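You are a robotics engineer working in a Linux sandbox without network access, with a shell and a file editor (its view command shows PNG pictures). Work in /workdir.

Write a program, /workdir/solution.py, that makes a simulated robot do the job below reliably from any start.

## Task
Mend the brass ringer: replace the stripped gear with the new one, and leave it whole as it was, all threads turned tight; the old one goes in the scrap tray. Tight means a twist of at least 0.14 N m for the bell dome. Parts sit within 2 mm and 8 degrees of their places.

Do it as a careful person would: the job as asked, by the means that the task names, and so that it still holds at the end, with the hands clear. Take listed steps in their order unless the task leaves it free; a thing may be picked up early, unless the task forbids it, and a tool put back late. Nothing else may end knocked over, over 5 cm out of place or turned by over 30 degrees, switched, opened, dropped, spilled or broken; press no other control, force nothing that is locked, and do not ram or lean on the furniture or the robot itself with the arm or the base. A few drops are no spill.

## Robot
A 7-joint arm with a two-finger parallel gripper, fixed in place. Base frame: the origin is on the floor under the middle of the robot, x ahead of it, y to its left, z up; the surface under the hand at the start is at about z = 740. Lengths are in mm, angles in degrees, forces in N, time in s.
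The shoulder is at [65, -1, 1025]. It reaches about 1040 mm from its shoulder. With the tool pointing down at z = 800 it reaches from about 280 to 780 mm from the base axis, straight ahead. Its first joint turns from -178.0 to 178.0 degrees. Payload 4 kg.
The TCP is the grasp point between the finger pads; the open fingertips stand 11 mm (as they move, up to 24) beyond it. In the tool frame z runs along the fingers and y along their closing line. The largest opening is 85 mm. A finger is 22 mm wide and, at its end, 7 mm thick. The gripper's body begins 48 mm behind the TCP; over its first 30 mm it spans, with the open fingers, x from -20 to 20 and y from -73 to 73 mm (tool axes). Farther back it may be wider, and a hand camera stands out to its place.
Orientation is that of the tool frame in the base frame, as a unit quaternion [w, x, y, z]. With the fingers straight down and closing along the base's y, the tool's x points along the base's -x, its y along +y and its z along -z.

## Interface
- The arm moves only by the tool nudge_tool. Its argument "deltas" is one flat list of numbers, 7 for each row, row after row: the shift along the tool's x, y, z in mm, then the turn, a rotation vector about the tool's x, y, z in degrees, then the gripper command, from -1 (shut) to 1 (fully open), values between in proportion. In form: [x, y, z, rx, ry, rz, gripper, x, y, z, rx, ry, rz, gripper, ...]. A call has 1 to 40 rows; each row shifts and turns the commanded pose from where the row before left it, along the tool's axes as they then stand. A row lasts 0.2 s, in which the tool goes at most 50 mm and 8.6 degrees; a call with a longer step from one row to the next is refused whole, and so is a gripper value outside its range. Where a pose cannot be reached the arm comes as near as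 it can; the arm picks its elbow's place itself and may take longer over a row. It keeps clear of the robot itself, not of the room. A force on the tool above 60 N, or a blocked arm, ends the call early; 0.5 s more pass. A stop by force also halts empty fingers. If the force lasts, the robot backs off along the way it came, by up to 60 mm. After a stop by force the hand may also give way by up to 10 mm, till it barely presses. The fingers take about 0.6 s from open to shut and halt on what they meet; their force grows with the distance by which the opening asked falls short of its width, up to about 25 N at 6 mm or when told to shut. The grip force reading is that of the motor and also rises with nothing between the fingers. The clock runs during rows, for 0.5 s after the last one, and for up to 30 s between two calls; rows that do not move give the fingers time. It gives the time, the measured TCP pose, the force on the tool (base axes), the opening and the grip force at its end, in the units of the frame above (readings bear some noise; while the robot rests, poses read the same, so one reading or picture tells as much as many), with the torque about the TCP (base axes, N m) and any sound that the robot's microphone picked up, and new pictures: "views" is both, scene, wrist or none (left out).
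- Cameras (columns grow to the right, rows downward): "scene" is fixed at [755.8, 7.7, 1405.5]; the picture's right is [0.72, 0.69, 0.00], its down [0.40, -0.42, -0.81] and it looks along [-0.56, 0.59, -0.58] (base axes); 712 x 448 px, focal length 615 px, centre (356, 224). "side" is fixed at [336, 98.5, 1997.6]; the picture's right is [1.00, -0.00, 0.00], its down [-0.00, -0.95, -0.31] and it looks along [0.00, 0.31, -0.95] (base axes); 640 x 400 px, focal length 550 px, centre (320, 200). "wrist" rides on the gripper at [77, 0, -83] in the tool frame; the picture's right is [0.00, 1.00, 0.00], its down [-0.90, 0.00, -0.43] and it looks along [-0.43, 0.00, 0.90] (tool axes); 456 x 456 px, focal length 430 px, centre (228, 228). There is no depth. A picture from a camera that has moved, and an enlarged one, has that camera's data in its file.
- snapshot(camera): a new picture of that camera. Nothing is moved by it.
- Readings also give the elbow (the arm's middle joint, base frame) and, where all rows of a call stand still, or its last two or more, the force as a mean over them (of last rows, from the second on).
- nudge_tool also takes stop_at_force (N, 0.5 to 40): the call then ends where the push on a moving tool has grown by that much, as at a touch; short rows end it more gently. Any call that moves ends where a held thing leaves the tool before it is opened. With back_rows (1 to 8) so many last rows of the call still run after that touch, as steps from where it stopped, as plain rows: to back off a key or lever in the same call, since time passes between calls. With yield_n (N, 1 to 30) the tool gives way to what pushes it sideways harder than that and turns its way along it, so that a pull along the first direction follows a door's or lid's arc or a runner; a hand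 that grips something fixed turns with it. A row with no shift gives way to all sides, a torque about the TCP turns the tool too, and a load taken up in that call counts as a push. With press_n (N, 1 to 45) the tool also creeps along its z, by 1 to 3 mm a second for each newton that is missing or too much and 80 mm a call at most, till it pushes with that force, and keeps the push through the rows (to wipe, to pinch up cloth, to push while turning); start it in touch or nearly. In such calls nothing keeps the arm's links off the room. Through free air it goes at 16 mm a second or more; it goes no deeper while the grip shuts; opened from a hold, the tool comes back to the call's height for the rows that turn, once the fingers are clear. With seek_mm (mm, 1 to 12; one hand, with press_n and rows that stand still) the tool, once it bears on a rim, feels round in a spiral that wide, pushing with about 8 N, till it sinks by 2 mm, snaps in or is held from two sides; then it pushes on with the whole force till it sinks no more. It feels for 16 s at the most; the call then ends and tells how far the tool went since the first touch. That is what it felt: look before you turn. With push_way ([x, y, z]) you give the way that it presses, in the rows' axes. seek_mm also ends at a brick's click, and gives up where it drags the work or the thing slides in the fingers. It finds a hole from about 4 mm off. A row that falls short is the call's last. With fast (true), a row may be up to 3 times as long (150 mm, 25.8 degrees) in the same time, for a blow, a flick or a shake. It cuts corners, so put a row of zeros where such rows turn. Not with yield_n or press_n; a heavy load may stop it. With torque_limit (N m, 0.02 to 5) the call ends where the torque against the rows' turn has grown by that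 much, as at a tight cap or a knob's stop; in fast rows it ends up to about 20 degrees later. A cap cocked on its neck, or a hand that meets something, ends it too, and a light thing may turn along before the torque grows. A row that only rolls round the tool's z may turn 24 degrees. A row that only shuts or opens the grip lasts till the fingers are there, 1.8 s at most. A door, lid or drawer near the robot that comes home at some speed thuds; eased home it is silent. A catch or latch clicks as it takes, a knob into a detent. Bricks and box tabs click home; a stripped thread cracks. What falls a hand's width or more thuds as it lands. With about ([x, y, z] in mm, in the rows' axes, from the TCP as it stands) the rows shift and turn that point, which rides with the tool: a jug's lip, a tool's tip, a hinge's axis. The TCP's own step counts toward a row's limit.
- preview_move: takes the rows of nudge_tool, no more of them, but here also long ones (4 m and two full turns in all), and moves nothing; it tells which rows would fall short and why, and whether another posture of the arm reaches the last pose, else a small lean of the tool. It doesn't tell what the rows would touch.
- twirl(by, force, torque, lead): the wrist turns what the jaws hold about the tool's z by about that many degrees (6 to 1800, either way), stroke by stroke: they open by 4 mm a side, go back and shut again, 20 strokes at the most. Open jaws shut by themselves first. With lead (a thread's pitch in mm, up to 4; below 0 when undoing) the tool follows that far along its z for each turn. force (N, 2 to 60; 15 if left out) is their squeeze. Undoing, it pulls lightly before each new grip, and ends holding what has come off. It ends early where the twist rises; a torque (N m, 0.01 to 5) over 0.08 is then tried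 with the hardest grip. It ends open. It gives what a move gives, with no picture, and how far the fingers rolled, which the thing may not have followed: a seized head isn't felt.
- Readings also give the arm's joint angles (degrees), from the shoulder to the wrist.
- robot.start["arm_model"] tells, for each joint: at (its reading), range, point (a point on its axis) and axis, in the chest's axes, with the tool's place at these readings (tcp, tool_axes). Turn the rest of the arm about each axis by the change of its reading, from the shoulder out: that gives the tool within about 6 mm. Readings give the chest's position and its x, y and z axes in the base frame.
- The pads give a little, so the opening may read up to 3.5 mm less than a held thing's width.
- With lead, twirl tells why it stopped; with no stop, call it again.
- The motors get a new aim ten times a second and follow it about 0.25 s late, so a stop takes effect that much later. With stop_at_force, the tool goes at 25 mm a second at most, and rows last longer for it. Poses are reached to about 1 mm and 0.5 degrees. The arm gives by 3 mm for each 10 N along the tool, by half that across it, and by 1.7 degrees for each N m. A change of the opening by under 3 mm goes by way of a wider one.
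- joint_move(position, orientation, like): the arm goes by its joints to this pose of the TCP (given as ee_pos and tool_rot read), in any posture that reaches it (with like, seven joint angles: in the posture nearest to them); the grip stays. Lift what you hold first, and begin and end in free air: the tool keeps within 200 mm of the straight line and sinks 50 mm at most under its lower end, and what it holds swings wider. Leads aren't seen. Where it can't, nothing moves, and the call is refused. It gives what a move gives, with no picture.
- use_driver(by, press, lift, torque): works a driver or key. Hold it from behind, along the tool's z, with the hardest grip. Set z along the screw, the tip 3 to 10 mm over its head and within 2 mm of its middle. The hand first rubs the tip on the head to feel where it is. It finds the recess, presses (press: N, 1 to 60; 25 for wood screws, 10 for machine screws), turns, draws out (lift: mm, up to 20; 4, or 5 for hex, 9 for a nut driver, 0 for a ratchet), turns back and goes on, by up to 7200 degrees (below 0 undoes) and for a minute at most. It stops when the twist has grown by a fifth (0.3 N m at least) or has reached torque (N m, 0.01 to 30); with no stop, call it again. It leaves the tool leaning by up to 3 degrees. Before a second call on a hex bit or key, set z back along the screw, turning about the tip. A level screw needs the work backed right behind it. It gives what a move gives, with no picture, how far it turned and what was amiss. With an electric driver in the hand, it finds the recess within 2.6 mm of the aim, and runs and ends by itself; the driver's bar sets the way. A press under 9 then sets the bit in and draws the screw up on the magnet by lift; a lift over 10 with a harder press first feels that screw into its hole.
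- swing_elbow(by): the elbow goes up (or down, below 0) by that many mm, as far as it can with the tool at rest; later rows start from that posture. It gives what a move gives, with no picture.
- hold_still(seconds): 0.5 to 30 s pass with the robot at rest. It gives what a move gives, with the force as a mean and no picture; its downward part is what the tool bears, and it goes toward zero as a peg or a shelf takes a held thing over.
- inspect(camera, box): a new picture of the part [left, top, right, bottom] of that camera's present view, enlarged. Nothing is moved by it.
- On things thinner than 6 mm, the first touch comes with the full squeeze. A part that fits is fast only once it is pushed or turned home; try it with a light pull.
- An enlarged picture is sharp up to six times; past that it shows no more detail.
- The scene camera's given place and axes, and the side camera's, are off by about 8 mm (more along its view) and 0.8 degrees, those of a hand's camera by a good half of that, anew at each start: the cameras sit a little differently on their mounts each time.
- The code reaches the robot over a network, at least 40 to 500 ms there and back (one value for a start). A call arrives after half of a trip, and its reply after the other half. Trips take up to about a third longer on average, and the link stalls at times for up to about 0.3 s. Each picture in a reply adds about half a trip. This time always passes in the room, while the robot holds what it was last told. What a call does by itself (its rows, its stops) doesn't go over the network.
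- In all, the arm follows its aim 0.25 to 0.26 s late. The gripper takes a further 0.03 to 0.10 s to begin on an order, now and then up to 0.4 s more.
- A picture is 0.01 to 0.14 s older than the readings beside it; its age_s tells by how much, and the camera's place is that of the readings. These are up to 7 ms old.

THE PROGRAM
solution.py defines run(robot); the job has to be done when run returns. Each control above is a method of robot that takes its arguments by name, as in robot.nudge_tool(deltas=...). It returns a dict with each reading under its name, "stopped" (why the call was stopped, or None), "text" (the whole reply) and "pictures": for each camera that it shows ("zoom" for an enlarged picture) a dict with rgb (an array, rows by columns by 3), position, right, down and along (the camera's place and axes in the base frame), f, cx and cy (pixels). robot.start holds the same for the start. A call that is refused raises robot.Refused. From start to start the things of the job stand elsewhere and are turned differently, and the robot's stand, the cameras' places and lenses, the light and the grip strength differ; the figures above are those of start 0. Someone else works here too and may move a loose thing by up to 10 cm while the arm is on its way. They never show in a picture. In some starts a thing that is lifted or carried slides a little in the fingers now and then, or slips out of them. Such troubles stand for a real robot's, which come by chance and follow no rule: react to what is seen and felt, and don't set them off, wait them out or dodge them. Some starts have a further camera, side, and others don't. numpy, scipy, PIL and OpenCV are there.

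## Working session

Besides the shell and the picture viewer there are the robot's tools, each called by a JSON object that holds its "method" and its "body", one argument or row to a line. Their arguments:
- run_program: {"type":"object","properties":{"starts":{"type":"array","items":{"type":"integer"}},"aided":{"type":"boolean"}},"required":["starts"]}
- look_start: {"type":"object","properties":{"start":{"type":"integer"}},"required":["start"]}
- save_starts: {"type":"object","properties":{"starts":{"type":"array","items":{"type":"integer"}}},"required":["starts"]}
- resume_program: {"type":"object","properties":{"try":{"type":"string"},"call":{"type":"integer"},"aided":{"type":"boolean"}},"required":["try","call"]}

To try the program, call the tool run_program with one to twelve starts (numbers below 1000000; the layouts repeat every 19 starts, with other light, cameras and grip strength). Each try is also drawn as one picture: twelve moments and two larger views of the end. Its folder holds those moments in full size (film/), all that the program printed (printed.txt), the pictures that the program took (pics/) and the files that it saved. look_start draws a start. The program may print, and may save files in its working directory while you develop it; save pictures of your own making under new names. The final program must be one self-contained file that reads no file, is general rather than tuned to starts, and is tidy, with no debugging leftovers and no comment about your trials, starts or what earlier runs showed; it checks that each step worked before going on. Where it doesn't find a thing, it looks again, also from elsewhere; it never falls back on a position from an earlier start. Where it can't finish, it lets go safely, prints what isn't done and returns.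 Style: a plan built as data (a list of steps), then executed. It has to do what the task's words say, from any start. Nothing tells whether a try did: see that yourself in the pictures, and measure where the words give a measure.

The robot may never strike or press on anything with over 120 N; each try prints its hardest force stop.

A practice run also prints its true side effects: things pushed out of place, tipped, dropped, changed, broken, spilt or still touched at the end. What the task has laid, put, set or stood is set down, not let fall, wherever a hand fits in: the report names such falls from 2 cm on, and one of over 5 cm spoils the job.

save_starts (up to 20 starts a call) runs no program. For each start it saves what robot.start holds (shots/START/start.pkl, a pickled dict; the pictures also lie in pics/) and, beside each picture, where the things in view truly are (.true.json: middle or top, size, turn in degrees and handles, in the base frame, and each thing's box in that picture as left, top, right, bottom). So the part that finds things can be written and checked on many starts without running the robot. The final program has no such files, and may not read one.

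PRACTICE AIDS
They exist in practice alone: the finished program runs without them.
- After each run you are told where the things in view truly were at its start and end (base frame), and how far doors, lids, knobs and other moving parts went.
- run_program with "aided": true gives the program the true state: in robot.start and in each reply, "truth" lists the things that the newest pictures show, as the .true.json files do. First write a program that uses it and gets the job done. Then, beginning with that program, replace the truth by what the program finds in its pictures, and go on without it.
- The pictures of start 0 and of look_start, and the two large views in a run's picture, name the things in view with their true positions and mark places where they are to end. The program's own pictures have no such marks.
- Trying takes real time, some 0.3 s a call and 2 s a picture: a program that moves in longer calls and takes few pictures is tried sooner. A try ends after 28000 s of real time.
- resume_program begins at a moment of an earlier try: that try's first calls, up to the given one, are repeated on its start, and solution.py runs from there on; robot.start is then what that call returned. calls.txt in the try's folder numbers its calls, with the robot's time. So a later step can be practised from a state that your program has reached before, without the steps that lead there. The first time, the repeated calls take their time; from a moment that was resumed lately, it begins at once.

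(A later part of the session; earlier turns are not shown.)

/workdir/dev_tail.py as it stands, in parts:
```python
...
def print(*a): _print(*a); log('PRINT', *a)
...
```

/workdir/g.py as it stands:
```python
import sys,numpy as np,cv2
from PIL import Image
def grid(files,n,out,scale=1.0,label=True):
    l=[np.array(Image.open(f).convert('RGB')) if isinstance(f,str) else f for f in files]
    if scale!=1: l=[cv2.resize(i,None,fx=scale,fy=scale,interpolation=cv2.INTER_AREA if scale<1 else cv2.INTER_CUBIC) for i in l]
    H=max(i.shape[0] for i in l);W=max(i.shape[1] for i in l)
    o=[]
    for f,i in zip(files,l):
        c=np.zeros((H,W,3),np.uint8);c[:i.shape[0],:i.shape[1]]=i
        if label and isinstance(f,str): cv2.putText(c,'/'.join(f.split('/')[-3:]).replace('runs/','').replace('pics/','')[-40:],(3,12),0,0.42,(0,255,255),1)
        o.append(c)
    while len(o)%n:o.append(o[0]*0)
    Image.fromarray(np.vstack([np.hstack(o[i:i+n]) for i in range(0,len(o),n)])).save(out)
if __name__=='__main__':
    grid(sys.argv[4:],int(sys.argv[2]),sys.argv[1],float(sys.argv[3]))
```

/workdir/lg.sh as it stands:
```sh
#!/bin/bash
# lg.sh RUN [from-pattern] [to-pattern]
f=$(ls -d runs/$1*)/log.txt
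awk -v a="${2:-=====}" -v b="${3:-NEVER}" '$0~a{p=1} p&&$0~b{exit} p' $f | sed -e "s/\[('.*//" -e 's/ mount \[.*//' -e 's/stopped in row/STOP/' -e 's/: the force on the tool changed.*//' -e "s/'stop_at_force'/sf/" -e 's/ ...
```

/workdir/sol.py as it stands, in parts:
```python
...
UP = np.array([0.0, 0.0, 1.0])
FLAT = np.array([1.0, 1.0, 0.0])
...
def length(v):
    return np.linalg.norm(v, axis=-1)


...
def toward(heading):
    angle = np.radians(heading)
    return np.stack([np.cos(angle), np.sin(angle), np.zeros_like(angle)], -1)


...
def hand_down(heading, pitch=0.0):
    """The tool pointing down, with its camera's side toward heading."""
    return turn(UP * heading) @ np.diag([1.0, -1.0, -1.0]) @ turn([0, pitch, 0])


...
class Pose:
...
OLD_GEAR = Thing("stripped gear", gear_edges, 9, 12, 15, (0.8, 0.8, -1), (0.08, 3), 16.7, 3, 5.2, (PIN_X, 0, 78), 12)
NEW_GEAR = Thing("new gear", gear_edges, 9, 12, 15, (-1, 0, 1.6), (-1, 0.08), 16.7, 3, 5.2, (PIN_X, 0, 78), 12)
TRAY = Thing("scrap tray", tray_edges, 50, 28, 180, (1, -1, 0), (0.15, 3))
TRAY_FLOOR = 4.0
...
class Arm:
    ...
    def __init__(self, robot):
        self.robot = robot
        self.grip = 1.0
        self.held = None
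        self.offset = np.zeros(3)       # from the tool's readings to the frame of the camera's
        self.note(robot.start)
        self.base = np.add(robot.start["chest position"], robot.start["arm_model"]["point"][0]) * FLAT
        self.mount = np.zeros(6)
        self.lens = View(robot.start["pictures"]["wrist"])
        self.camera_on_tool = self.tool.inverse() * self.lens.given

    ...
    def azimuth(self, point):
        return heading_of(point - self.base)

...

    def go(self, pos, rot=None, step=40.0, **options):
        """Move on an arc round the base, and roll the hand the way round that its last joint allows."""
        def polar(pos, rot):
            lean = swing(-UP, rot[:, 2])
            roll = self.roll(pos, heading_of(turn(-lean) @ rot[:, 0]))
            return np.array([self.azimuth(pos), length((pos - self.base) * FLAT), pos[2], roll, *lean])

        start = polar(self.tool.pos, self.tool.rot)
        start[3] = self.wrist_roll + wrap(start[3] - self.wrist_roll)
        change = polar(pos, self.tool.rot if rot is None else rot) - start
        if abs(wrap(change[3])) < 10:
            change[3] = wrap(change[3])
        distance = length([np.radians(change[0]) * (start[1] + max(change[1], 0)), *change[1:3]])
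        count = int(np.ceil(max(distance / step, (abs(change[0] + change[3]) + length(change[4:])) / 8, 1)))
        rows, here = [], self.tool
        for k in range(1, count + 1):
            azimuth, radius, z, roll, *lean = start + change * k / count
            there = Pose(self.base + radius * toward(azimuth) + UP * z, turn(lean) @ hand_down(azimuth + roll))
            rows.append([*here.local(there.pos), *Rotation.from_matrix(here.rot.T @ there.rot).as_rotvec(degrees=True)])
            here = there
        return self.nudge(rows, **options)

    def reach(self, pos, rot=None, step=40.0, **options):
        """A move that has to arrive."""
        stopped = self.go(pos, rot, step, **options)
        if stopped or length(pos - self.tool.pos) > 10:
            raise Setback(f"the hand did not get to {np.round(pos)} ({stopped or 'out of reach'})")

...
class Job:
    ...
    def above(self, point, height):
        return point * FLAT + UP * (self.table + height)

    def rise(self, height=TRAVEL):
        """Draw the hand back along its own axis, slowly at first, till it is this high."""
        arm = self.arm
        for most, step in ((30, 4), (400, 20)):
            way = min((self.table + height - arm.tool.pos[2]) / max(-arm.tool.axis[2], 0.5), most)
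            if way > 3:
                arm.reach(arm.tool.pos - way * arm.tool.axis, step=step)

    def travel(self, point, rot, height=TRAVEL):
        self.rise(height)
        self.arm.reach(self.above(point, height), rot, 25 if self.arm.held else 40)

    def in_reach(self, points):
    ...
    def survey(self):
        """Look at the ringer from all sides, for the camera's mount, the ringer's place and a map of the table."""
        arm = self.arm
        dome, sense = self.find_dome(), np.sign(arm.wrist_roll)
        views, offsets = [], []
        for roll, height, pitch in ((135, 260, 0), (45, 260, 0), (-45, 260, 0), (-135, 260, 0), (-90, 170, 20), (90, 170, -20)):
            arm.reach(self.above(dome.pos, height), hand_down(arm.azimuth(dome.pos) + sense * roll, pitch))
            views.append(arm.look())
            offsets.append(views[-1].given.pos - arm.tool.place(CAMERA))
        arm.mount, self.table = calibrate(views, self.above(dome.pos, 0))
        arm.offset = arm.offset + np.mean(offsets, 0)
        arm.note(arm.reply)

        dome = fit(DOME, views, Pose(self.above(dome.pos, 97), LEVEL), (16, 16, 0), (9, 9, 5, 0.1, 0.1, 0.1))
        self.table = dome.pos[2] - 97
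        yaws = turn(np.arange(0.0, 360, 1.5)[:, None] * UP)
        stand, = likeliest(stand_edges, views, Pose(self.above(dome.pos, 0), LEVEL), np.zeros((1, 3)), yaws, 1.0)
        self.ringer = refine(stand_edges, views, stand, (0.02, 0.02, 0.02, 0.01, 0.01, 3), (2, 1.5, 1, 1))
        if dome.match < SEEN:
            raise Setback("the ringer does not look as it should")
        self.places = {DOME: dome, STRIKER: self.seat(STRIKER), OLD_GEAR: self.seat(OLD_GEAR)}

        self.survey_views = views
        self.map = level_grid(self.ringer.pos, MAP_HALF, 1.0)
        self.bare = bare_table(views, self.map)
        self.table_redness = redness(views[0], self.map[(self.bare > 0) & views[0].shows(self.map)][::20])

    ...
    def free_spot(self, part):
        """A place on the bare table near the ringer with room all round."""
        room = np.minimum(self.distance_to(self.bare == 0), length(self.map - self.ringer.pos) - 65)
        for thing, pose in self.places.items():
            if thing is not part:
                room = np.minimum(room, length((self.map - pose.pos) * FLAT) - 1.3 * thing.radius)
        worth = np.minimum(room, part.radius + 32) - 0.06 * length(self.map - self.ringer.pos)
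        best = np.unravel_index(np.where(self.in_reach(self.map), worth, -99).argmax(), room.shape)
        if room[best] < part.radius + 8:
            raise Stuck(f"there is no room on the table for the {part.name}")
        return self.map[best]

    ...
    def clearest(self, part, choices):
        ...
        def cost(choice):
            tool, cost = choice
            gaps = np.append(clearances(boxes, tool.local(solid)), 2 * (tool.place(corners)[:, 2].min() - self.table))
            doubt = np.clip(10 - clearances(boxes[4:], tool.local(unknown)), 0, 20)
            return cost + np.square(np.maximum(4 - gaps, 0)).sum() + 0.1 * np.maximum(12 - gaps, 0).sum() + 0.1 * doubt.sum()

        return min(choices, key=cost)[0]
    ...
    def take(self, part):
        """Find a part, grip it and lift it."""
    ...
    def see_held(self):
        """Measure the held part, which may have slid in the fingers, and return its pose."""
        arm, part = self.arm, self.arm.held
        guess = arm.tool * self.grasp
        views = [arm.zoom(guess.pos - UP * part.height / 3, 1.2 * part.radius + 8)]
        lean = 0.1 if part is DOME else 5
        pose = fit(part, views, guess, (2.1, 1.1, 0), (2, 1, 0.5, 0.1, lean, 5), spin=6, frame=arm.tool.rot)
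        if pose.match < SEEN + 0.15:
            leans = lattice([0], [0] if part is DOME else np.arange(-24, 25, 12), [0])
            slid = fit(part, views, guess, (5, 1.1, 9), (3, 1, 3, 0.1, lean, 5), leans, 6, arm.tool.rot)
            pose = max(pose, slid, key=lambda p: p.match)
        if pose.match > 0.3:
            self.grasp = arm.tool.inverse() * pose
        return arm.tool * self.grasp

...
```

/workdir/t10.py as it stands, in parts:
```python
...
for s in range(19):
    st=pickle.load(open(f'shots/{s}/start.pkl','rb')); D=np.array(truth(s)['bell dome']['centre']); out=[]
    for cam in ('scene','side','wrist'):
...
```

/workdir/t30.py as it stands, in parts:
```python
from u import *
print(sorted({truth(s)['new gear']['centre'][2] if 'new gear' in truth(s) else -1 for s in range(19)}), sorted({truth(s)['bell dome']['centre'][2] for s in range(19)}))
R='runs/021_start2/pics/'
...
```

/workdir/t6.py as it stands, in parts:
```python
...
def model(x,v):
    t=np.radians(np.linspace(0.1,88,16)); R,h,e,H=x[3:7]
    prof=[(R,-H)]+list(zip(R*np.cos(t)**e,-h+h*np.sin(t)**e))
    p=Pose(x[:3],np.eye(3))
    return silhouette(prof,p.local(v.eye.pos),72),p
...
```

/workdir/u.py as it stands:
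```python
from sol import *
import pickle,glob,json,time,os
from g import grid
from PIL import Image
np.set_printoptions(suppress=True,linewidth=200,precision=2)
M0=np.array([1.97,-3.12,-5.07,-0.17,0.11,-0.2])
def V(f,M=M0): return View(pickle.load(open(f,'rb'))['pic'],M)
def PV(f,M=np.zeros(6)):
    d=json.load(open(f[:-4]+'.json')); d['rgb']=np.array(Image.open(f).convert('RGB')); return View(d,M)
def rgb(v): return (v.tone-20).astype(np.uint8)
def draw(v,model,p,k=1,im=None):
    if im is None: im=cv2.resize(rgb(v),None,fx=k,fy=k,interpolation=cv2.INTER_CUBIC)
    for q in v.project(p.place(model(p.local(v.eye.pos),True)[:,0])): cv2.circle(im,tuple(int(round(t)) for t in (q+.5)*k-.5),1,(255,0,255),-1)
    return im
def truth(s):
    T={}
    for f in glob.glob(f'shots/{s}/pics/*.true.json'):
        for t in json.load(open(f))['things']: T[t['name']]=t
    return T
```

View /workdir/v/a.png

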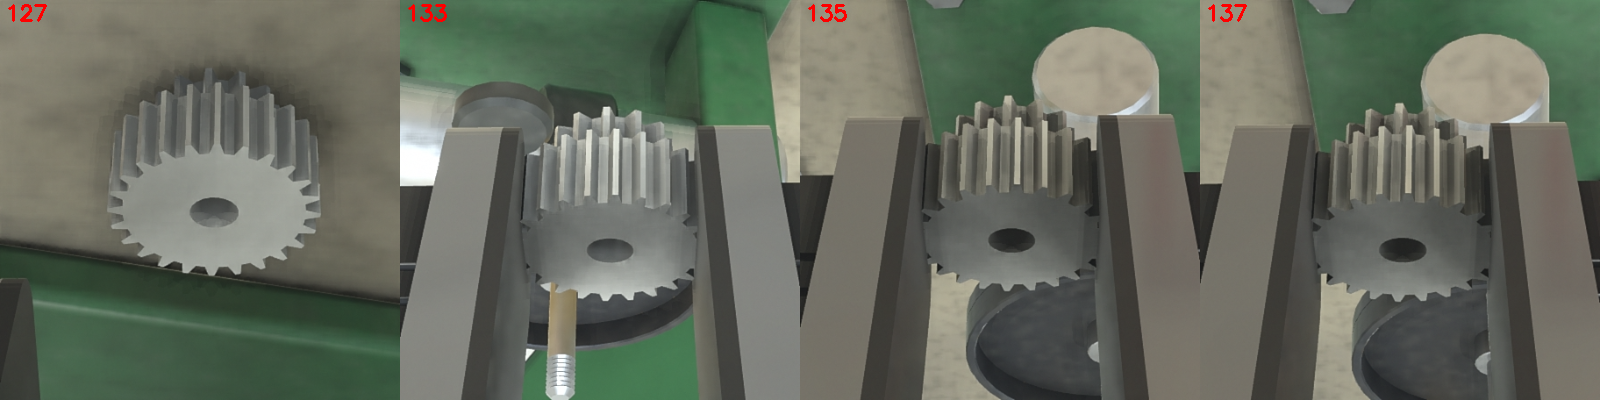

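```bash
cd /workdir && python3 - <<'EOF'
s=open('sol.py').read()
def rep(a,b,n=1):
    global s
    assert s.count(a)==n,(s.count(a),a)
    s=s.replace(a,b)
rep('''        self.base = np.add(robot.start["chest position"], robot.start["arm_model"]["point"][0]) * FLAT
''','''        model = robot.start["arm_model"]
        base, shoulder, _, elbow, _, wrist, _ = np.add(robot.start["chest position"], model["point"])
        self.base = base * FLAT
        self.shoulder = self.base + UP * shoulder[2]
        self.span = length(elbow - shoulder) + length(wrist - elbow) - 25
        self.hand_length = length(np.subtract(model["tcp"], model["point"][5]))
''')
rep('''    def go(self, pos''','''    def overreach(self, tool):
        """By how much a pose of the tool is too far off for the arm."""
        return max(length(tool.pos - self.hand_length * tool.axis - self.shoulder) - self.span, 0)

    def nearest(self, pos, rot):
        """The position nearest to this one, on its level, that the tool can take."""
        inward = toward(self.azimuth(pos) + 180)
        return next((pos + way * inward for way in range(0, 400, 4) if not self.overreach(Pose(pos + way * inward, rot))), pos)

    def go(self, pos''')
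rep('''        self.arm.reach(self.above(point, height), rot, 25 if self.arm.held else 40)
''','''        self.arm.reach(self.arm.nearest(self.above(point, height), rot), rot, 25 if self.arm.held else 40)
''')
rep('''                arm.reach(arm.tool.pos - way * arm.tool.axis, step=step)
''','''                arm.reach(arm.nearest(arm.tool.pos - way * arm.tool.axis, arm.tool.rot), step=step)
''')
rep('''            arm.reach(self.above(dome.pos, height), hand_down(arm.azimuth(dome.pos) + sense * roll, pitch))
''','''            self.travel(dome.pos, hand_down(arm.azimuth(dome.pos) + sense * roll, pitch), height)
''')
rep('''            return cost + np.square(np.maximum(4 - gaps, 0)).sum() + 0.1 * np.maximum(12 - gaps, 0).sum() + 0.1 * doubt.sum()
''','''            cost += np.square(np.maximum(4 - gaps, 0)).sum() + 0.1 * (np.maximum(12 - gaps, 0).sum() + doubt.sum())
            return cost + self.arm.overreach(Pose(tool.pos - 50 * tool.axis, tool.rot))
''')
rep('''        worth = np.minimum(room, part.radius + 32) - 0.06 * length(self.map - self.ringer.pos)
''','''        far = np.maximum(length((self.map - self.arm.base) * FLAT) - 580, 0)
        worth = np.minimum(room, part.radius + 32) - 0.06 * length(self.map - self.ringer.pos) - 0.2 * far
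''')
rep('''            pose = max(pose, slid, key=lambda p: p.match)
''','''            pose = slid if slid.match > pose.match + 0.1 else pose
''')
open('sol.py','w').write(s)
import pickle,numpy as np
from u import *
for s in range(19):
    st=pickle.load(open(f'shots/{s}/start.pkl','rb')); T=truth(s)
    b=np.add(st['chest position'],st['arm_model']['point'][0])*FLAT
    print(s,b[:2].round(),st['chest position'][2],[(k[:8],int(length((np.array(T[k].get('centre') or T[k].get('top'))-b)*FLAT))) for k in ('bell dome','new gear','scrap tray') if k in T])
EOF
cat sol.py dev_tail.py > solution.py; python3 -c "import sol"
```

```text
0 [60.  0.] 1024.8 [('bell dom', 609), ('new gear', 546), ('scrap tr', 681)]
1 [60.  0.] 1024.6 [('bell dom', 540), ('new gear', 484), ('scrap tr', 636)]
2 [60. -0.] 1024.8 [('bell dom', 609), ('new gear', 555), ('scrap tr', 620)]
3 [60.  0.] 1024.7 [('bell dom', 497), ('new gear', 443), ('scrap tr', 510)]
4 [60.  0.] 1024.8 [('bell dom', 451), ('new gear', 372), ('scrap tr', 557)]
5 [60. -0.] 1024.6 [('bell dom', 497), ('new gear', 490), ('scrap tr', 524)]
6 [60. -0.] 1024.8 [('bell dom', 584), ('new gear', 567), ('scrap tr', 677)]
7 [60. -0.] 1025.0 [('bell dom', 487), ('new gear', 459), ('scrap tr', 558)]
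8 [60.  0.] 1024.9 [('bell dom', 562), ('new gear', 422), ('scrap tr', 663)]
9 [60. -0.] 1024.8 [('bell dom', 545), ('new gear', 445), ('scrap tr', 587)]
10 [60.  0.] 1024.9 [('bell dom', 497), ('new gear', 458), ('scrap tr', 572)]
11 [60. -0.] 1024.6 [('bell dom', 652), ('new gear', 592), ('scrap tr', 752)]
12 [60.  0.] 1024.8 [('bell dom', 497), ('new gear', 415), ('scrap tr', 610)]
13 [60.  0.] 1024.7 [('bell dom', 517), ('new gear', 451), ('scrap tr', 536)]
14 [60. -0.] 1024.9 [('bell dom', 497), ('new gear', 424), ('scrap tr', 610)]
15 [60.  0.] 1024.7 [('bell dom', 628), ('new gear', 607), ('scrap tr', 743)]
16 [60. -0.] 1024.5 [('bell dom', 540), ('new gear', 539), ('scrap tr', 642)]
17 [60. -0.] 1024.8 [('bell dom', 626), ('new gear', 688), ('scrap tr', 554)]
18 [60.  0.] 1024.6 [('bell dom', 497), ('new gear', 402), ('scrap tr', 576)]
```

{"method": "run_program", "body": {
  "starts": [2],
  "aided": true
}}

```text
start 2: the program ran to its end; ended at 582 s after 260 calls; force stops 0; side effects: none; picture: runs/024_start2/film.png
truly, at the start (base frame, mm): new gear middle [290.0, 506.0, 746.0], turned -176.0 degrees; bell dome middle [280.0, 568.0, 826.0], turned 0.0 degrees; scrap tray top [428.0, 499.0, 744.0], turned 84.0 degrees; scrap tray middle [428.0, 499.0, 754.0], turned 84.0 degrees
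truly, at the end (base frame, mm): new gear middle [296.0, 568.0, 812.0], turned -102.0 degrees; bell dome middle [280.0, 568.0, 826.0], turned 144.0 degrees; stripped gear middle [428.0, 499.0, 750.0], turned 0.0 degrees; scrap tray top [428.0, 499.0, 744.0], turned 84.0 degrees; leaflet middle [219.0, 733.0, 873.0], turned 4.0 degrees; scrap tray middle [428.0, 499.0, 754.0], turned 84.0 degrees; swarf magnet middle [645.0, 503.0, 751.0], turned 0.0 degrees
unscrew the dome: the dome has left the fingers
unscrew the dome: the hand did not get to [283. 570. 885.] (out of reach)
The ringer is mended.
```

```bash
cd /workdir && ./lg.sh 024 "unscrew the dome" "set the striker aside" | cut -c1-170
```

```text
===== unscrew the dome 28
  #29 46.0 nudge 2  [290.3, 502.0, 885.0] F [-0.5, -0.3, -0.3] Tz -0.03 gap 71.9 j7 -49.3  
  #30 48.9 nudge 11  [281.3, 567.7, 885.2] F [0.1, 0.3, 1.0] Tz 0.02 gap 71.9 j7 -127.8  
  #31 50.0 nudge 2  [277.8, 568.0, 857.7] F [0.3, 0.3, -0.7] Tz 0.02 gap 71.9 j7 -127.5  
  #32 51.6 nudge 5 {sf: 6} [281.1, 569.1, 834.8] F [0.1, 0.3, 0.0] Tz 0.02 gap 71.9 j7 -126.4  
  #33 52.5 nudge 1  [279.5, 568.0, 836.1] F [0.3, -0.6, 0.6] Tz 0.03 gap 73.0 j7 -126.3  
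  #34 54.2 nudge 2  [279.8, 568.1, 836.3] F [1.1, 1.4, 1.3] Tz 0.0 gap 55.2 j7 -126.2  
  #35 62.7 nudge 30 {'torque_limit': 0.8, 'yield_n': 3} [279.3, 567.7, 836.9] F [-3.8, -0.7, 1.0] Tz -0.04 gap 54.7 j7 134.3  
  #36 64.5 nudge 10 {sf: 6, 'yield_n': 2} [279.2, 567.6, 836.9] F [-1.4, 1.4, 0.1] Tz -0.02 gap 54.7 j7 133.8  STOP 6
  #37 65.8 nudge 2  [279.2, 567.6, 836.9] F [-0.1, 0.6, -0.1] Tz 0.02 gap 71.6 j7 133.8  
  #38 74.2 nudge 38  [278.7, 567.0, 837.0] F [0.0, 0.6, 0.1] Tz 0.03 gap 71.2 j7 -129.0  
  #39 75.0 nudge 1  [280.6, 567.9, 837.1] F [-0.1, 0.9, 0.1] Tz -0.05 gap 71.2 j7 -129.1  
  #40 75.9 nudge 1  [279.4, 567.4, 836.9] F [-0.1, -1.2, -0.1] Tz -0.01 gap 71.2 j7 -129.0  
  #41 77.3 nudge 2  [279.9, 567.4, 837.2] F [-0.2, 0.2, -0.3] Tz -0.01 gap 55.7 j7 -129.1  
  #42 85.8 nudge 30 {'torque_limit': 0.8, 'yield_n': 3} [279.9, 567.6, 837.8] F [-0.1, -0.6, 3.6] Tz 0.0 gap 55.7 j7 132.1  
  #43 87.7 nudge 10 {sf: 6, 'yield_n': 2} [279.9, 567.6, 837.8] F [0.5, 0.4, 0.6] Tz 0.01 gap 55.7 j7 132.0  STOP 7
  #44 89.0 nudge 2  [279.9, 567.7, 837.9] F [-0.2, -0.2, 0.0] Tz 0.0 gap 71.9 j7 132.0  
  #45 97.2 nudge 38  [279.5, 568.0, 838.1] F [-0.4, 0.0, 1.1] Tz -0.01 gap 71.9 j7 -131.0  
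  #46 98.5 nudge 2  [279.8, 568.5, 838.5] F [1.7, -0.4, 0.5] Tz -0.02 gap 55.9 j7 -130.9  
  #47 106.9 nudge 30 {'torque_limit': 0.8, 'yield_n': 3} [280.2, 568.2, 838.9] F [1.0, 1.8, 0.2] Tz -0.03 gap 55.9 j7 131.1  
  #48 108.8 nudge 10 {sf: 6, 'yield_n': 2} [280.2, 568.2, 839.0] F [0.6, 1.0, -1.4] Tz 0.02 gap 55.9 j7 131.1  STOP 7
  #49 110.1 nudge 2  [280.2, 568.2, 839.1] F [0.0, -1.3, 0.5] Tz 0.0 gap 72.0 j7 131.1  
  #50 118.3 nudge 38  [280.1, 568.1, 839.3] F [-0.3, -0.5, 0.7] Tz 0.02 gap 72.0 j7 -132.9  
  #51 120.1 nudge 2  [279.9, 568.1, 839.3] F [0.6, -0.7, 0.9] Tz 0.0 gap 54.8 j7 -132.8  
  #52 128.6 nudge 30 {'torque_limit': 0.8, 'yield_n': 3} [280.2, 568.1, 840.2] F [-0.8, 0.2, 2.3] Tz 0.05 gap 54.8 j7 129.9  
  #53 130.4 nudge 10 {sf: 6, 'yield_n': 2} [280.2, 568.1, 840.2] F [-0.1, 0.4, -1.5] Tz 0.03 gap 54.8 j7 129.7  STOP 6
  #54 131.7 nudge 2  [280.2, 568.1, 840.3] F [0.5, -0.1, 0.5] Tz 0.02 gap 71.5 j7 129.7  
  #55 139.9 nudge 38  [279.5, 568.1, 840.8] F [0.5, 0.6, -0.5] Tz -0.02 gap 70.9 j7 -133.8  
  #56 141.7 nudge 2  [280.0, 568.0, 840.9] F [0.1, 1.3, -0.4] Tz -0.02 gap 55.7 j7 -133.8  
  #57 150.1 nudge 30 {'torque_limit': 0.8, 'yield_n': 3} [280.2, 567.6, 841.3] F [-1.2, -0.3, 2.4] Tz 0.0 gap 55.7 j7 128.8  
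  #58 153.2 nudge 10 {sf: 6, 'yield_n': 2} [281.8, 569.4, 859.5] F [0.3, -2.9, 10.9] Tz 0.03 gap 34.4 j7 129.2  STOP 10
PRINT unscrew the dome: the dome has left the fingers
  #59 155.9 nudge 2  [282.5, 570.3, 864.2] F [0.6, 0.2, 0.5] Tz -0.02 gap 71.5 j7 129.5  
  #60 157.8 nudge 6  [279.8, 567.9, 872.3] F [-0.2, 0.5, 0.2] Tz -0.01 gap 71.5 j7 129.8  
PRINT unscrew the dome: the hand did not get to [283. 570. 885.] (out of reach)
  #61 158.8 nudge 2  [279.8, 567.9, 871.9] F [-0.2, -0.4, -0.3] Tz -0.03 gap 71.5 j7 129.7  
  #62 160.3 nudge 4  [279.8, 569.3, 885.7] F [0.4, -0.2, 0.1] Tz -0.02 gap 71.5 j7 130.2  
  #63 168.6 nudge 38  [279.6, 569.1, 886.0] F [0.3, 0.1, 0.1] Tz -0.02 gap 71.5 j7 -138.1  
  #64 169.6 nudge 2  [279.9, 566.8, 855.8] F [-0.4, 0.7, 0.3] Tz 0.0 gap 71.5 j7 -136.8  
  #65 171.1 nudge 4 {sf: 6} [281.1, 569.0, 836.5] F [0.1, -0.7, -0.2] Tz 0.02 gap 71.5 j7 -136.5  
  #66 171.9 nudge 1  [279.4, 567.9, 837.1] F [0.1, 0.7, 0.7] Tz 0.03 gap 71.5 j7 -137.0  
  #67 173.7 nudge 2  [279.3, 567.9, 836.5] F [-0.1, 0.8, 1.4] Tz 0.0 gap 56.8 j7 -137.0  
  #68 182.2 nudge 30 {'torque_limit': 0.8, 'yield_n': 3} [279.7, 568.2, 836.7] F [0.5, 1.3, -0.1] Tz 0.02 gap 56.8 j7 126.1  
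  #69 184.8 nudge 10 {sf: 6, 'yield_n': 2} [279.4, 568.2, 843.3] F [0.4, 0.6, -0.2] Tz -0.02 gap 56.8 j7 126.2  
  #70 187.1 nudge 8  [279.5, 567.9, 874.4] F [-0.3, -0.1, 0.0] Tz 0.01 gap 56.8 j7 127.3  
  #71 187.9 nudge 1  [279.8, 567.7, 885.4] F [0.4, 0.2, -0.1] Tz -0.03 gap 56.8 j7 127.7  
ringer <[280.81 567.79 740.08] tilt 0.0 yaw 0.1 m 0.43> table 740.0827320677648 offset [ 1.07 -0.16  0.09]
===== set the dome aside 71
free_spot  dome -> [156.81 551.79 740.08] 
  #72 195.0 nudge 30  [154.9, 551.6, 883.6] F [0.0, -0.2, -0.5] Tz 0.02 gap 56.1 j7 -90.0  
  #73 196.7 nudge 5  [156.8, 551.6, 799.2] F [0.3, -0.8, 0.3] Tz -0.04 gap 56.1 j7 -88.9  
  #74 198.3 nudge 5 {sf: 6} [156.0, 551.6, 778.8] F [1.3, 0.7, -0.7] Tz 0.01 gap 56.1 j7 -88.8  
  #75 202.1 nudge 15 {sf: 3} [155.3, 551.5, 760.3] F [-0.3, -0.2, -0.8] Tz -0.03 gap 56.1 j7 -88.7  STOP 15
  #76 203.3 nudge 2  [155.3, 551.7, 760.3] F [-0.6, 0.7, 0.2] Tz 0.01 gap 67.6 j7 -88.7  
  #77 205.6 nudge 8  [155.1, 551.6, 789.5] F [0.6, 0.6, -0.4] Tz 0.01 gap 67.6 j7 -89.0  
  #78 207.2 nudge 5  [154.1, 552.5, 886.5] F [-0.6, 0.5, -1.2] Tz -0.03 gap 67.6 j7 -90.1  
ringer <[280.81 567.79 740.08] tilt 0.0 yaw 0.1 m 0.43> table 740.0827320677648 offset [ 1.07 -0.16  0.09]
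```

```bash
cd /workdir && ./lg.sh 024 "inspect the bare" | cut -c1-170 | grep -v "nudge [0-9]*  \[" 
```

```text
===== inspect the bare pin 125
  #129 281.9 nudge 4 {sf: 6} [294.8, 568.0, 859.1] F [0.1, 0.2, 0.4] Tz 0.02 gap 85.4 j7 -64.9  
  #130 inspect 
ringer <[281.14 568.73 741.06] tilt 0.0 yaw 0.1> table 740.0827320677648 offset [ 1.07 -0.16  0.09]
===== fit the new gear 130
  #133 inspect 
fit new gear  <[290.56 505.2  753.09] tilt 0.0 yaw -3.0> -> <[290.63 506.12 753.51] tilt 0.1 yaw -2.9 m 0.98> 0.2s
measure  new gear -> <[290.63 506.12 753.51] tilt 0.1 yaw -2.9 m 0.98> 
choose_grasp  new gear -> <[292.61 498.77 771.42] tilt 20.0 yaw 105.1> 
  #137 293.7 nudge 4 {sf: 6} [295.5, 489.5, 798.3] F [-0.4, -0.5, 0.0] Tz 0.0 gap 28.5 j7 -96.6  
  #138 inspect 
fit new gear  <[290.63 506.12 753.51] tilt 0.1 yaw -2.9 m 0.98> -> <[291.13 505.6  753.38] tilt 0.1 yaw -3.0 m 0.94> 0.2s
  #140 297.6 nudge 10 {sf: 4} [291.5, 498.2, 770.8] F [0.2, -0.8, 0.0] Tz -0.02 gap 28.5 j7 -95.0  
  #144 inspect 
fit new gear  <[299.48 465.41 867.98] tilt 0.1 yaw -3.0> -> <[300.29 466.35 868.22] tilt 0.1 yaw -4.6 m 0.51> 0.2s
fit new gear  <[299.48 465.41 867.98] tilt 0.1 yaw -3.0> -> <[300.75 464.48 869.34] tilt 0.5 yaw -4.1 m 0.52> 0.2s
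see_held  -> <[300.29 466.35 868.22] tilt 0.1 yaw -4.6> 
held_squarely  new gear -> False 
free_spot  new gear -> [327.81 459.79 740.08] 
  #147 310.1 nudge 4 {sf: 6} [340.8, 458.3, 784.4] F [1.1, -0.9, 0.3] Tz -0.02 gap 16.8 j7 -43.7  
  #148 313.4 nudge 15 {sf: 3} [336.3, 458.2, 770.0] F [-0.6, 0.9, 0.8] Tz -0.02 gap 16.8 j7 -43.4  STOP 13
  #153 inspect 
fit new gear  <[328.96 459.06 752.91] tilt 0.0 yaw 70.5> -> <[329.48 458.49 753.72] tilt 0.1 yaw 71.8 m 0.98> 0.2s
measure  new gear -> <[329.48 458.49 753.72] tilt 0.1 yaw 71.8 m 0.98> 
choose_grasp  new gear -> <[329.48 458.49 772.97] tilt 0.0 yaw 0.1> 
  #157 325.5 nudge 4 {sf: 6} [329.4, 458.4, 801.5] F [0.8, 0.1, -0.3] Tz -0.02 gap 28.9 j7 -57.6  
  #158 inspect 
fit new gear  <[329.48 458.49 753.72] tilt 0.1 yaw 71.8 m 0.98> -> <[330.06 458.63 753.65] tilt 0.1 yaw 71.8 m 0.98> 0.2s
  #159 328.5 nudge 10 {sf: 4} [328.7, 456.5, 772.9] F [-0.2, -0.1, 0.0] Tz -0.02 gap 28.9 j7 -57.4  
  #165 338.0 nudge 5 {sf: 6} [296.4, 567.9, 859.9] F [0.8, -0.7, 0.2] Tz 0.01 gap 16.5 j7 -65.4  
  #166 inspect 
fit new gear  <[297.85 567.82 840.45] tilt 0.3 yaw 72.2> -> <[298.02 568.96 840.33] tilt 0.3 yaw 71.4 m 0.60> 0.2s
fit new gear  <[297.85 567.82 840.45] tilt 0.3 yaw 72.2> -> <[297.05 569.   839.13] tilt 0.7 yaw 71.4 m 0.63> 0.2s
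see_held  -> <[298.02 568.96 840.33] tilt 0.3 yaw 71.4> 
  #168 inspect 
fit new gear  <[295.82 568.96 835.83] tilt 0.3 yaw 71.4> -> <[295.09 568.94 835.74] tilt 0.3 yaw 71.4 m 0.63> 0.2s
see_held  -> <[295.09 568.94 835.74] tilt 0.3 yaw 71.4> 
  #170 inspect 
fit new gear  <[296.69 568.74 835.74] tilt 0.3 yaw 71.4> -> <[296.81 568.6  835.69] tilt 0.3 yaw 71.4 m 0.63> 0.2s
see_held  -> <[296.81 568.6  835.69] tilt 0.3 yaw 71.4> 
  #171 348.0 nudge 29 {sf: 7, 'yield_n': 1.5} [295.5, 568.2, 838.8] F [0.3, -0.3, 1.3] Tz -0.02 gap 16.5 j7 -65.5  STOP 29
  #177 inspect 
fit new gear  <[296.51 569.06 819.09] tilt 0.0 yaw 71.4> -> <[296.71 568.97 819.85] tilt 0.1 yaw 71.2 m 0.97> 0.2s
measure  new gear -> <[296.71 568.97 819.85] tilt 0.1 yaw 71.2 m 0.97> 
ringer <[281.14 568.73 741.06] tilt 0.0 yaw 0.1> table 740.0827320677648 offset [ 1.07 -0.16  0.09]
===== fit the striker 177
  #179 inspect 
fit striker  <[212.46 473.89 754.13] tilt 0.0 yaw 0.3> -> <[212.65 473.91 754.82] tilt 1.1 yaw -0.1 m 0.90> 0.3s
measure  striker -> <[212.65 473.91 754.82] tilt 1.1 yaw -0.1 m 0.90> 
choose_grasp  striker -> <[212.72 473.88 768.33] tilt 0.0 yaw -0.1> 
  #183 361.9 nudge 4 {sf: 6} [210.8, 474.0, 795.8] F [0.3, 0.3, 0.0] Tz 0.02 gap 49.7 j7 -70.6  
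  #184 inspect 
fit striker  <[212.65 473.91 754.82] tilt 1.1 yaw -0.1 m 0.90> -> <[212.77 474.45 754.96] tilt 1.1 yaw -0.4 m 0.83> 0.1s
  #186 365.8 nudge 10 {sf: 4} [212.4, 475.1, 768.4] F [0.2, -0.2, 0.3] Tz -0.01 gap 49.7 j7 -70.3  
  #190 inspect 
fit striker  <[213.07 475.59 870.87] tilt 1.1 yaw -0.4> -> <[213.38 477.   870.75] tilt 0.6 yaw 0.3 m 0.82> 0.1s
see_held  -> <[213.38 477.   870.75] tilt 0.6 yaw 0.3> 
held_squarely  striker -> True 
  #192 374.4 nudge 3 {sf: 6} [281.4, 567.6, 871.4] F [-0.2, -0.5, -0.5] Tz 0.0 gap 37.6 j7 -67.4  
  #193 inspect 
fit striker  <[282.36 568.76 857.74] tilt 1.4 yaw -0.3> -> <[281.07 568.34 857.92] tilt 1.9 yaw 6.1 m 0.83> 0.2s
see_held  -> <[281.07 568.34 857.92] tilt 1.9 yaw 6.1> 
  #194 383.5 nudge 40 {sf: 7, 'yield_n': 1.5} [280.5, 567.9, 844.1] F [0.7, -0.3, 0.0] Tz 0.01 gap 37.6 j7 -67.4  
  #195 386.1 nudge 10 {sf: 7, 'yield_n': 1.5} [280.5, 567.9, 838.1] F [-0.3, -0.5, 2.7] Tz -0.01 gap 37.6 j7 -67.4  
  #201 inspect 
fit striker  <[280.17 568.64 824.62] tilt 0.0 yaw 6.1> -> <[280.86 568.38 824.82] tilt 1.6 yaw 6.1 m 0.87> 0.3s
measure  striker -> <[280.86 568.38 824.82] tilt 1.6 yaw 6.1 m 0.87> 
ringer <[281.14 568.73 741.06] tilt 0.0 yaw 0.1> table 740.0827320677648 offset [ 1.07 -0.16  0.09]
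===== put the dome on 201
  #203 inspect 
fit dome  <[156.38 551.34 760.88] tilt 0.0 yaw 66.8> -> <[154.05 553.34 764.3 ] tilt 2.1 yaw 66.9 m 0.92> 0.1s
measure  dome -> <[154.05 553.34 764.3 ] tilt 2.1 yaw 66.9 m 0.92> 
choose_grasp  dome -> <[154.64 553.51 763.64] tilt 0.0 yaw -14.9> 
  #207 400.9 nudge 4 {sf: 6} [154.0, 553.3, 791.6] F [0.0, 0.7, 0.4] Tz -0.02 gap 67.6 j7 -91.0  
  #208 inspect 
fit dome  <[154.05 553.34 764.3 ] tilt 2.1 yaw 66.9 m 0.92> -> <[155.12 553.23 764.1 ] tilt 2.1 yaw 66.7 m 0.87> 0.2s
  #209 403.9 nudge 10 {sf: 4} [154.9, 553.2, 763.9] F [-0.2, -0.5, 0.1] Tz 0.02 gap 67.6 j7 -90.7  
  #213 inspect 
fit dome  <[155.98 552.48 885.3 ] tilt 2.1 yaw 66.7> -> <[156.19 553.24 885.12] tilt 2.1 yaw 66.7 m 0.74> 0.1s
see_held  -> <[156.19 553.24 885.12] tilt 2.1 yaw 66.7> 
held_squarely  dome -> True 
  #216 414.3 nudge 5 {sf: 6} [281.4, 567.5, 853.5] F [-0.5, -0.5, -0.4] Tz -0.02 gap 55.5 j7 -66.9  
  #217 inspect 
fit dome  <[281.56 568.13 853.82] tilt 1.9 yaw 81.8> -> <[281.71 568.15 853.72] tilt 1.9 yaw 81.7 m 0.71> 0.1s
see_held  -> <[281.71 568.15 853.72] tilt 1.9 yaw 81.7> 
  #219 inspect 
fit dome  <[281.71 568.35 848.82] tilt 2.1 yaw 81.7> -> <[282.04 568.68 848.74] tilt 2.1 yaw 81.5 m 0.71> 0.1s
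see_held  -> <[282.04 568.68 848.74] tilt 2.1 yaw 81.5> 
  #221 inspect 
fit dome  <[281.34 568.48 847.34] tilt 2.1 yaw 81.5> -> <[280.85 568.04 847.34] tilt 2.1 yaw 81.7 m 0.72> 0.1s
see_held  -> <[280.85 568.04 847.34] tilt 2.1 yaw 81.7> 
  #223 inspect 
fit dome  <[281.05 569.54 848.24] tilt 2.1 yaw 81.7> -> <[281.25 569.15 848.14] tilt 2.1 yaw 81.5 m 0.71> 0.2s
see_held  -> <[281.25 569.15 848.14] tilt 2.1 yaw 81.5> 
  #224 422.2 nudge 15 {sf: 7, 'yield_n': 1.5} [280.7, 567.8, 840.9] F [0.0, -1.5, 4.6] Tz -0.01 gap 55.5 j7 -67.0  
  #230 inspect 
fit dome  <[281.05 567.95 840.94] tilt 0.0 yaw 81.5> -> <[281.11 568.66 840.63] tilt 1.7 yaw 82.2 m 0.93> 0.1s
measure  dome -> <[281.11 568.66 840.63] tilt 1.7 yaw 82.2 m 0.93> 
ringer <[281.14 568.73 741.06] tilt 0.0 yaw 0.1> table 740.0827320677648 offset [ 1.07 -0.16  0.09]
===== screw the dome tight 230
  #234 438.2 nudge 5 {sf: 6} [278.4, 570.2, 839.9] F [-0.1, 1.1, -0.1] Tz 0.0 gap 72.1 j7 46.5  
  #236 475.6 twirl 0 {'by': 560, 'force': 15, 'lead': 0.8, 'torque': 0.22} [280.1, 567.7, 839.8] F [0.3, 0.1, 0.0] Tz 0.01 gap 69.2 j7 -129.3 560.0 
  #240 520.0 twirl 0 {'by': 560, 'force': 15, 'lead': 0.8, 'torque': 0.22} [280.2, 567.7, 836.6] F [1.2, 0.3, 0.0] Tz 0.0 gap 69.7 j7 -128.8 560.0 
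  #243 557.1 twirl 0 {'by': 560, 'force': 15, 'lead': 0.8, 'torque': 0.22} [279.8, 567.8, 836.6] F [1.0, -0.3, 0.1] Tz 0.0 gap 70.1 j7 -22.4 304.0 the twist at the wrist 
holds_twist  -> True 
  #257 inspect 
fit dome  <[281.14 568.73 837.08] tilt 0.0 yaw 0.0> -> <[281.5  568.62 837.3 ] tilt 1.4 yaw -1.1 m 0.92> 0.1s
measure  dome -> <[281.5  568.62 837.3 ] tilt 1.4 yaw -1.1 m 0.92> 
ringer <[281.14 568.73 741.06] tilt 0.0 yaw 0.1> table 740.0827320677648 offset [ 1.07 -0.16  0.09]
===== take the hand away 257
ringer <[281.14 568.73 741.06] tilt 0.0 yaw 0.1> table 740.0827320677648 offset [ 1.07 -0.16  0.09]
PRINT The ringer is mended.
```

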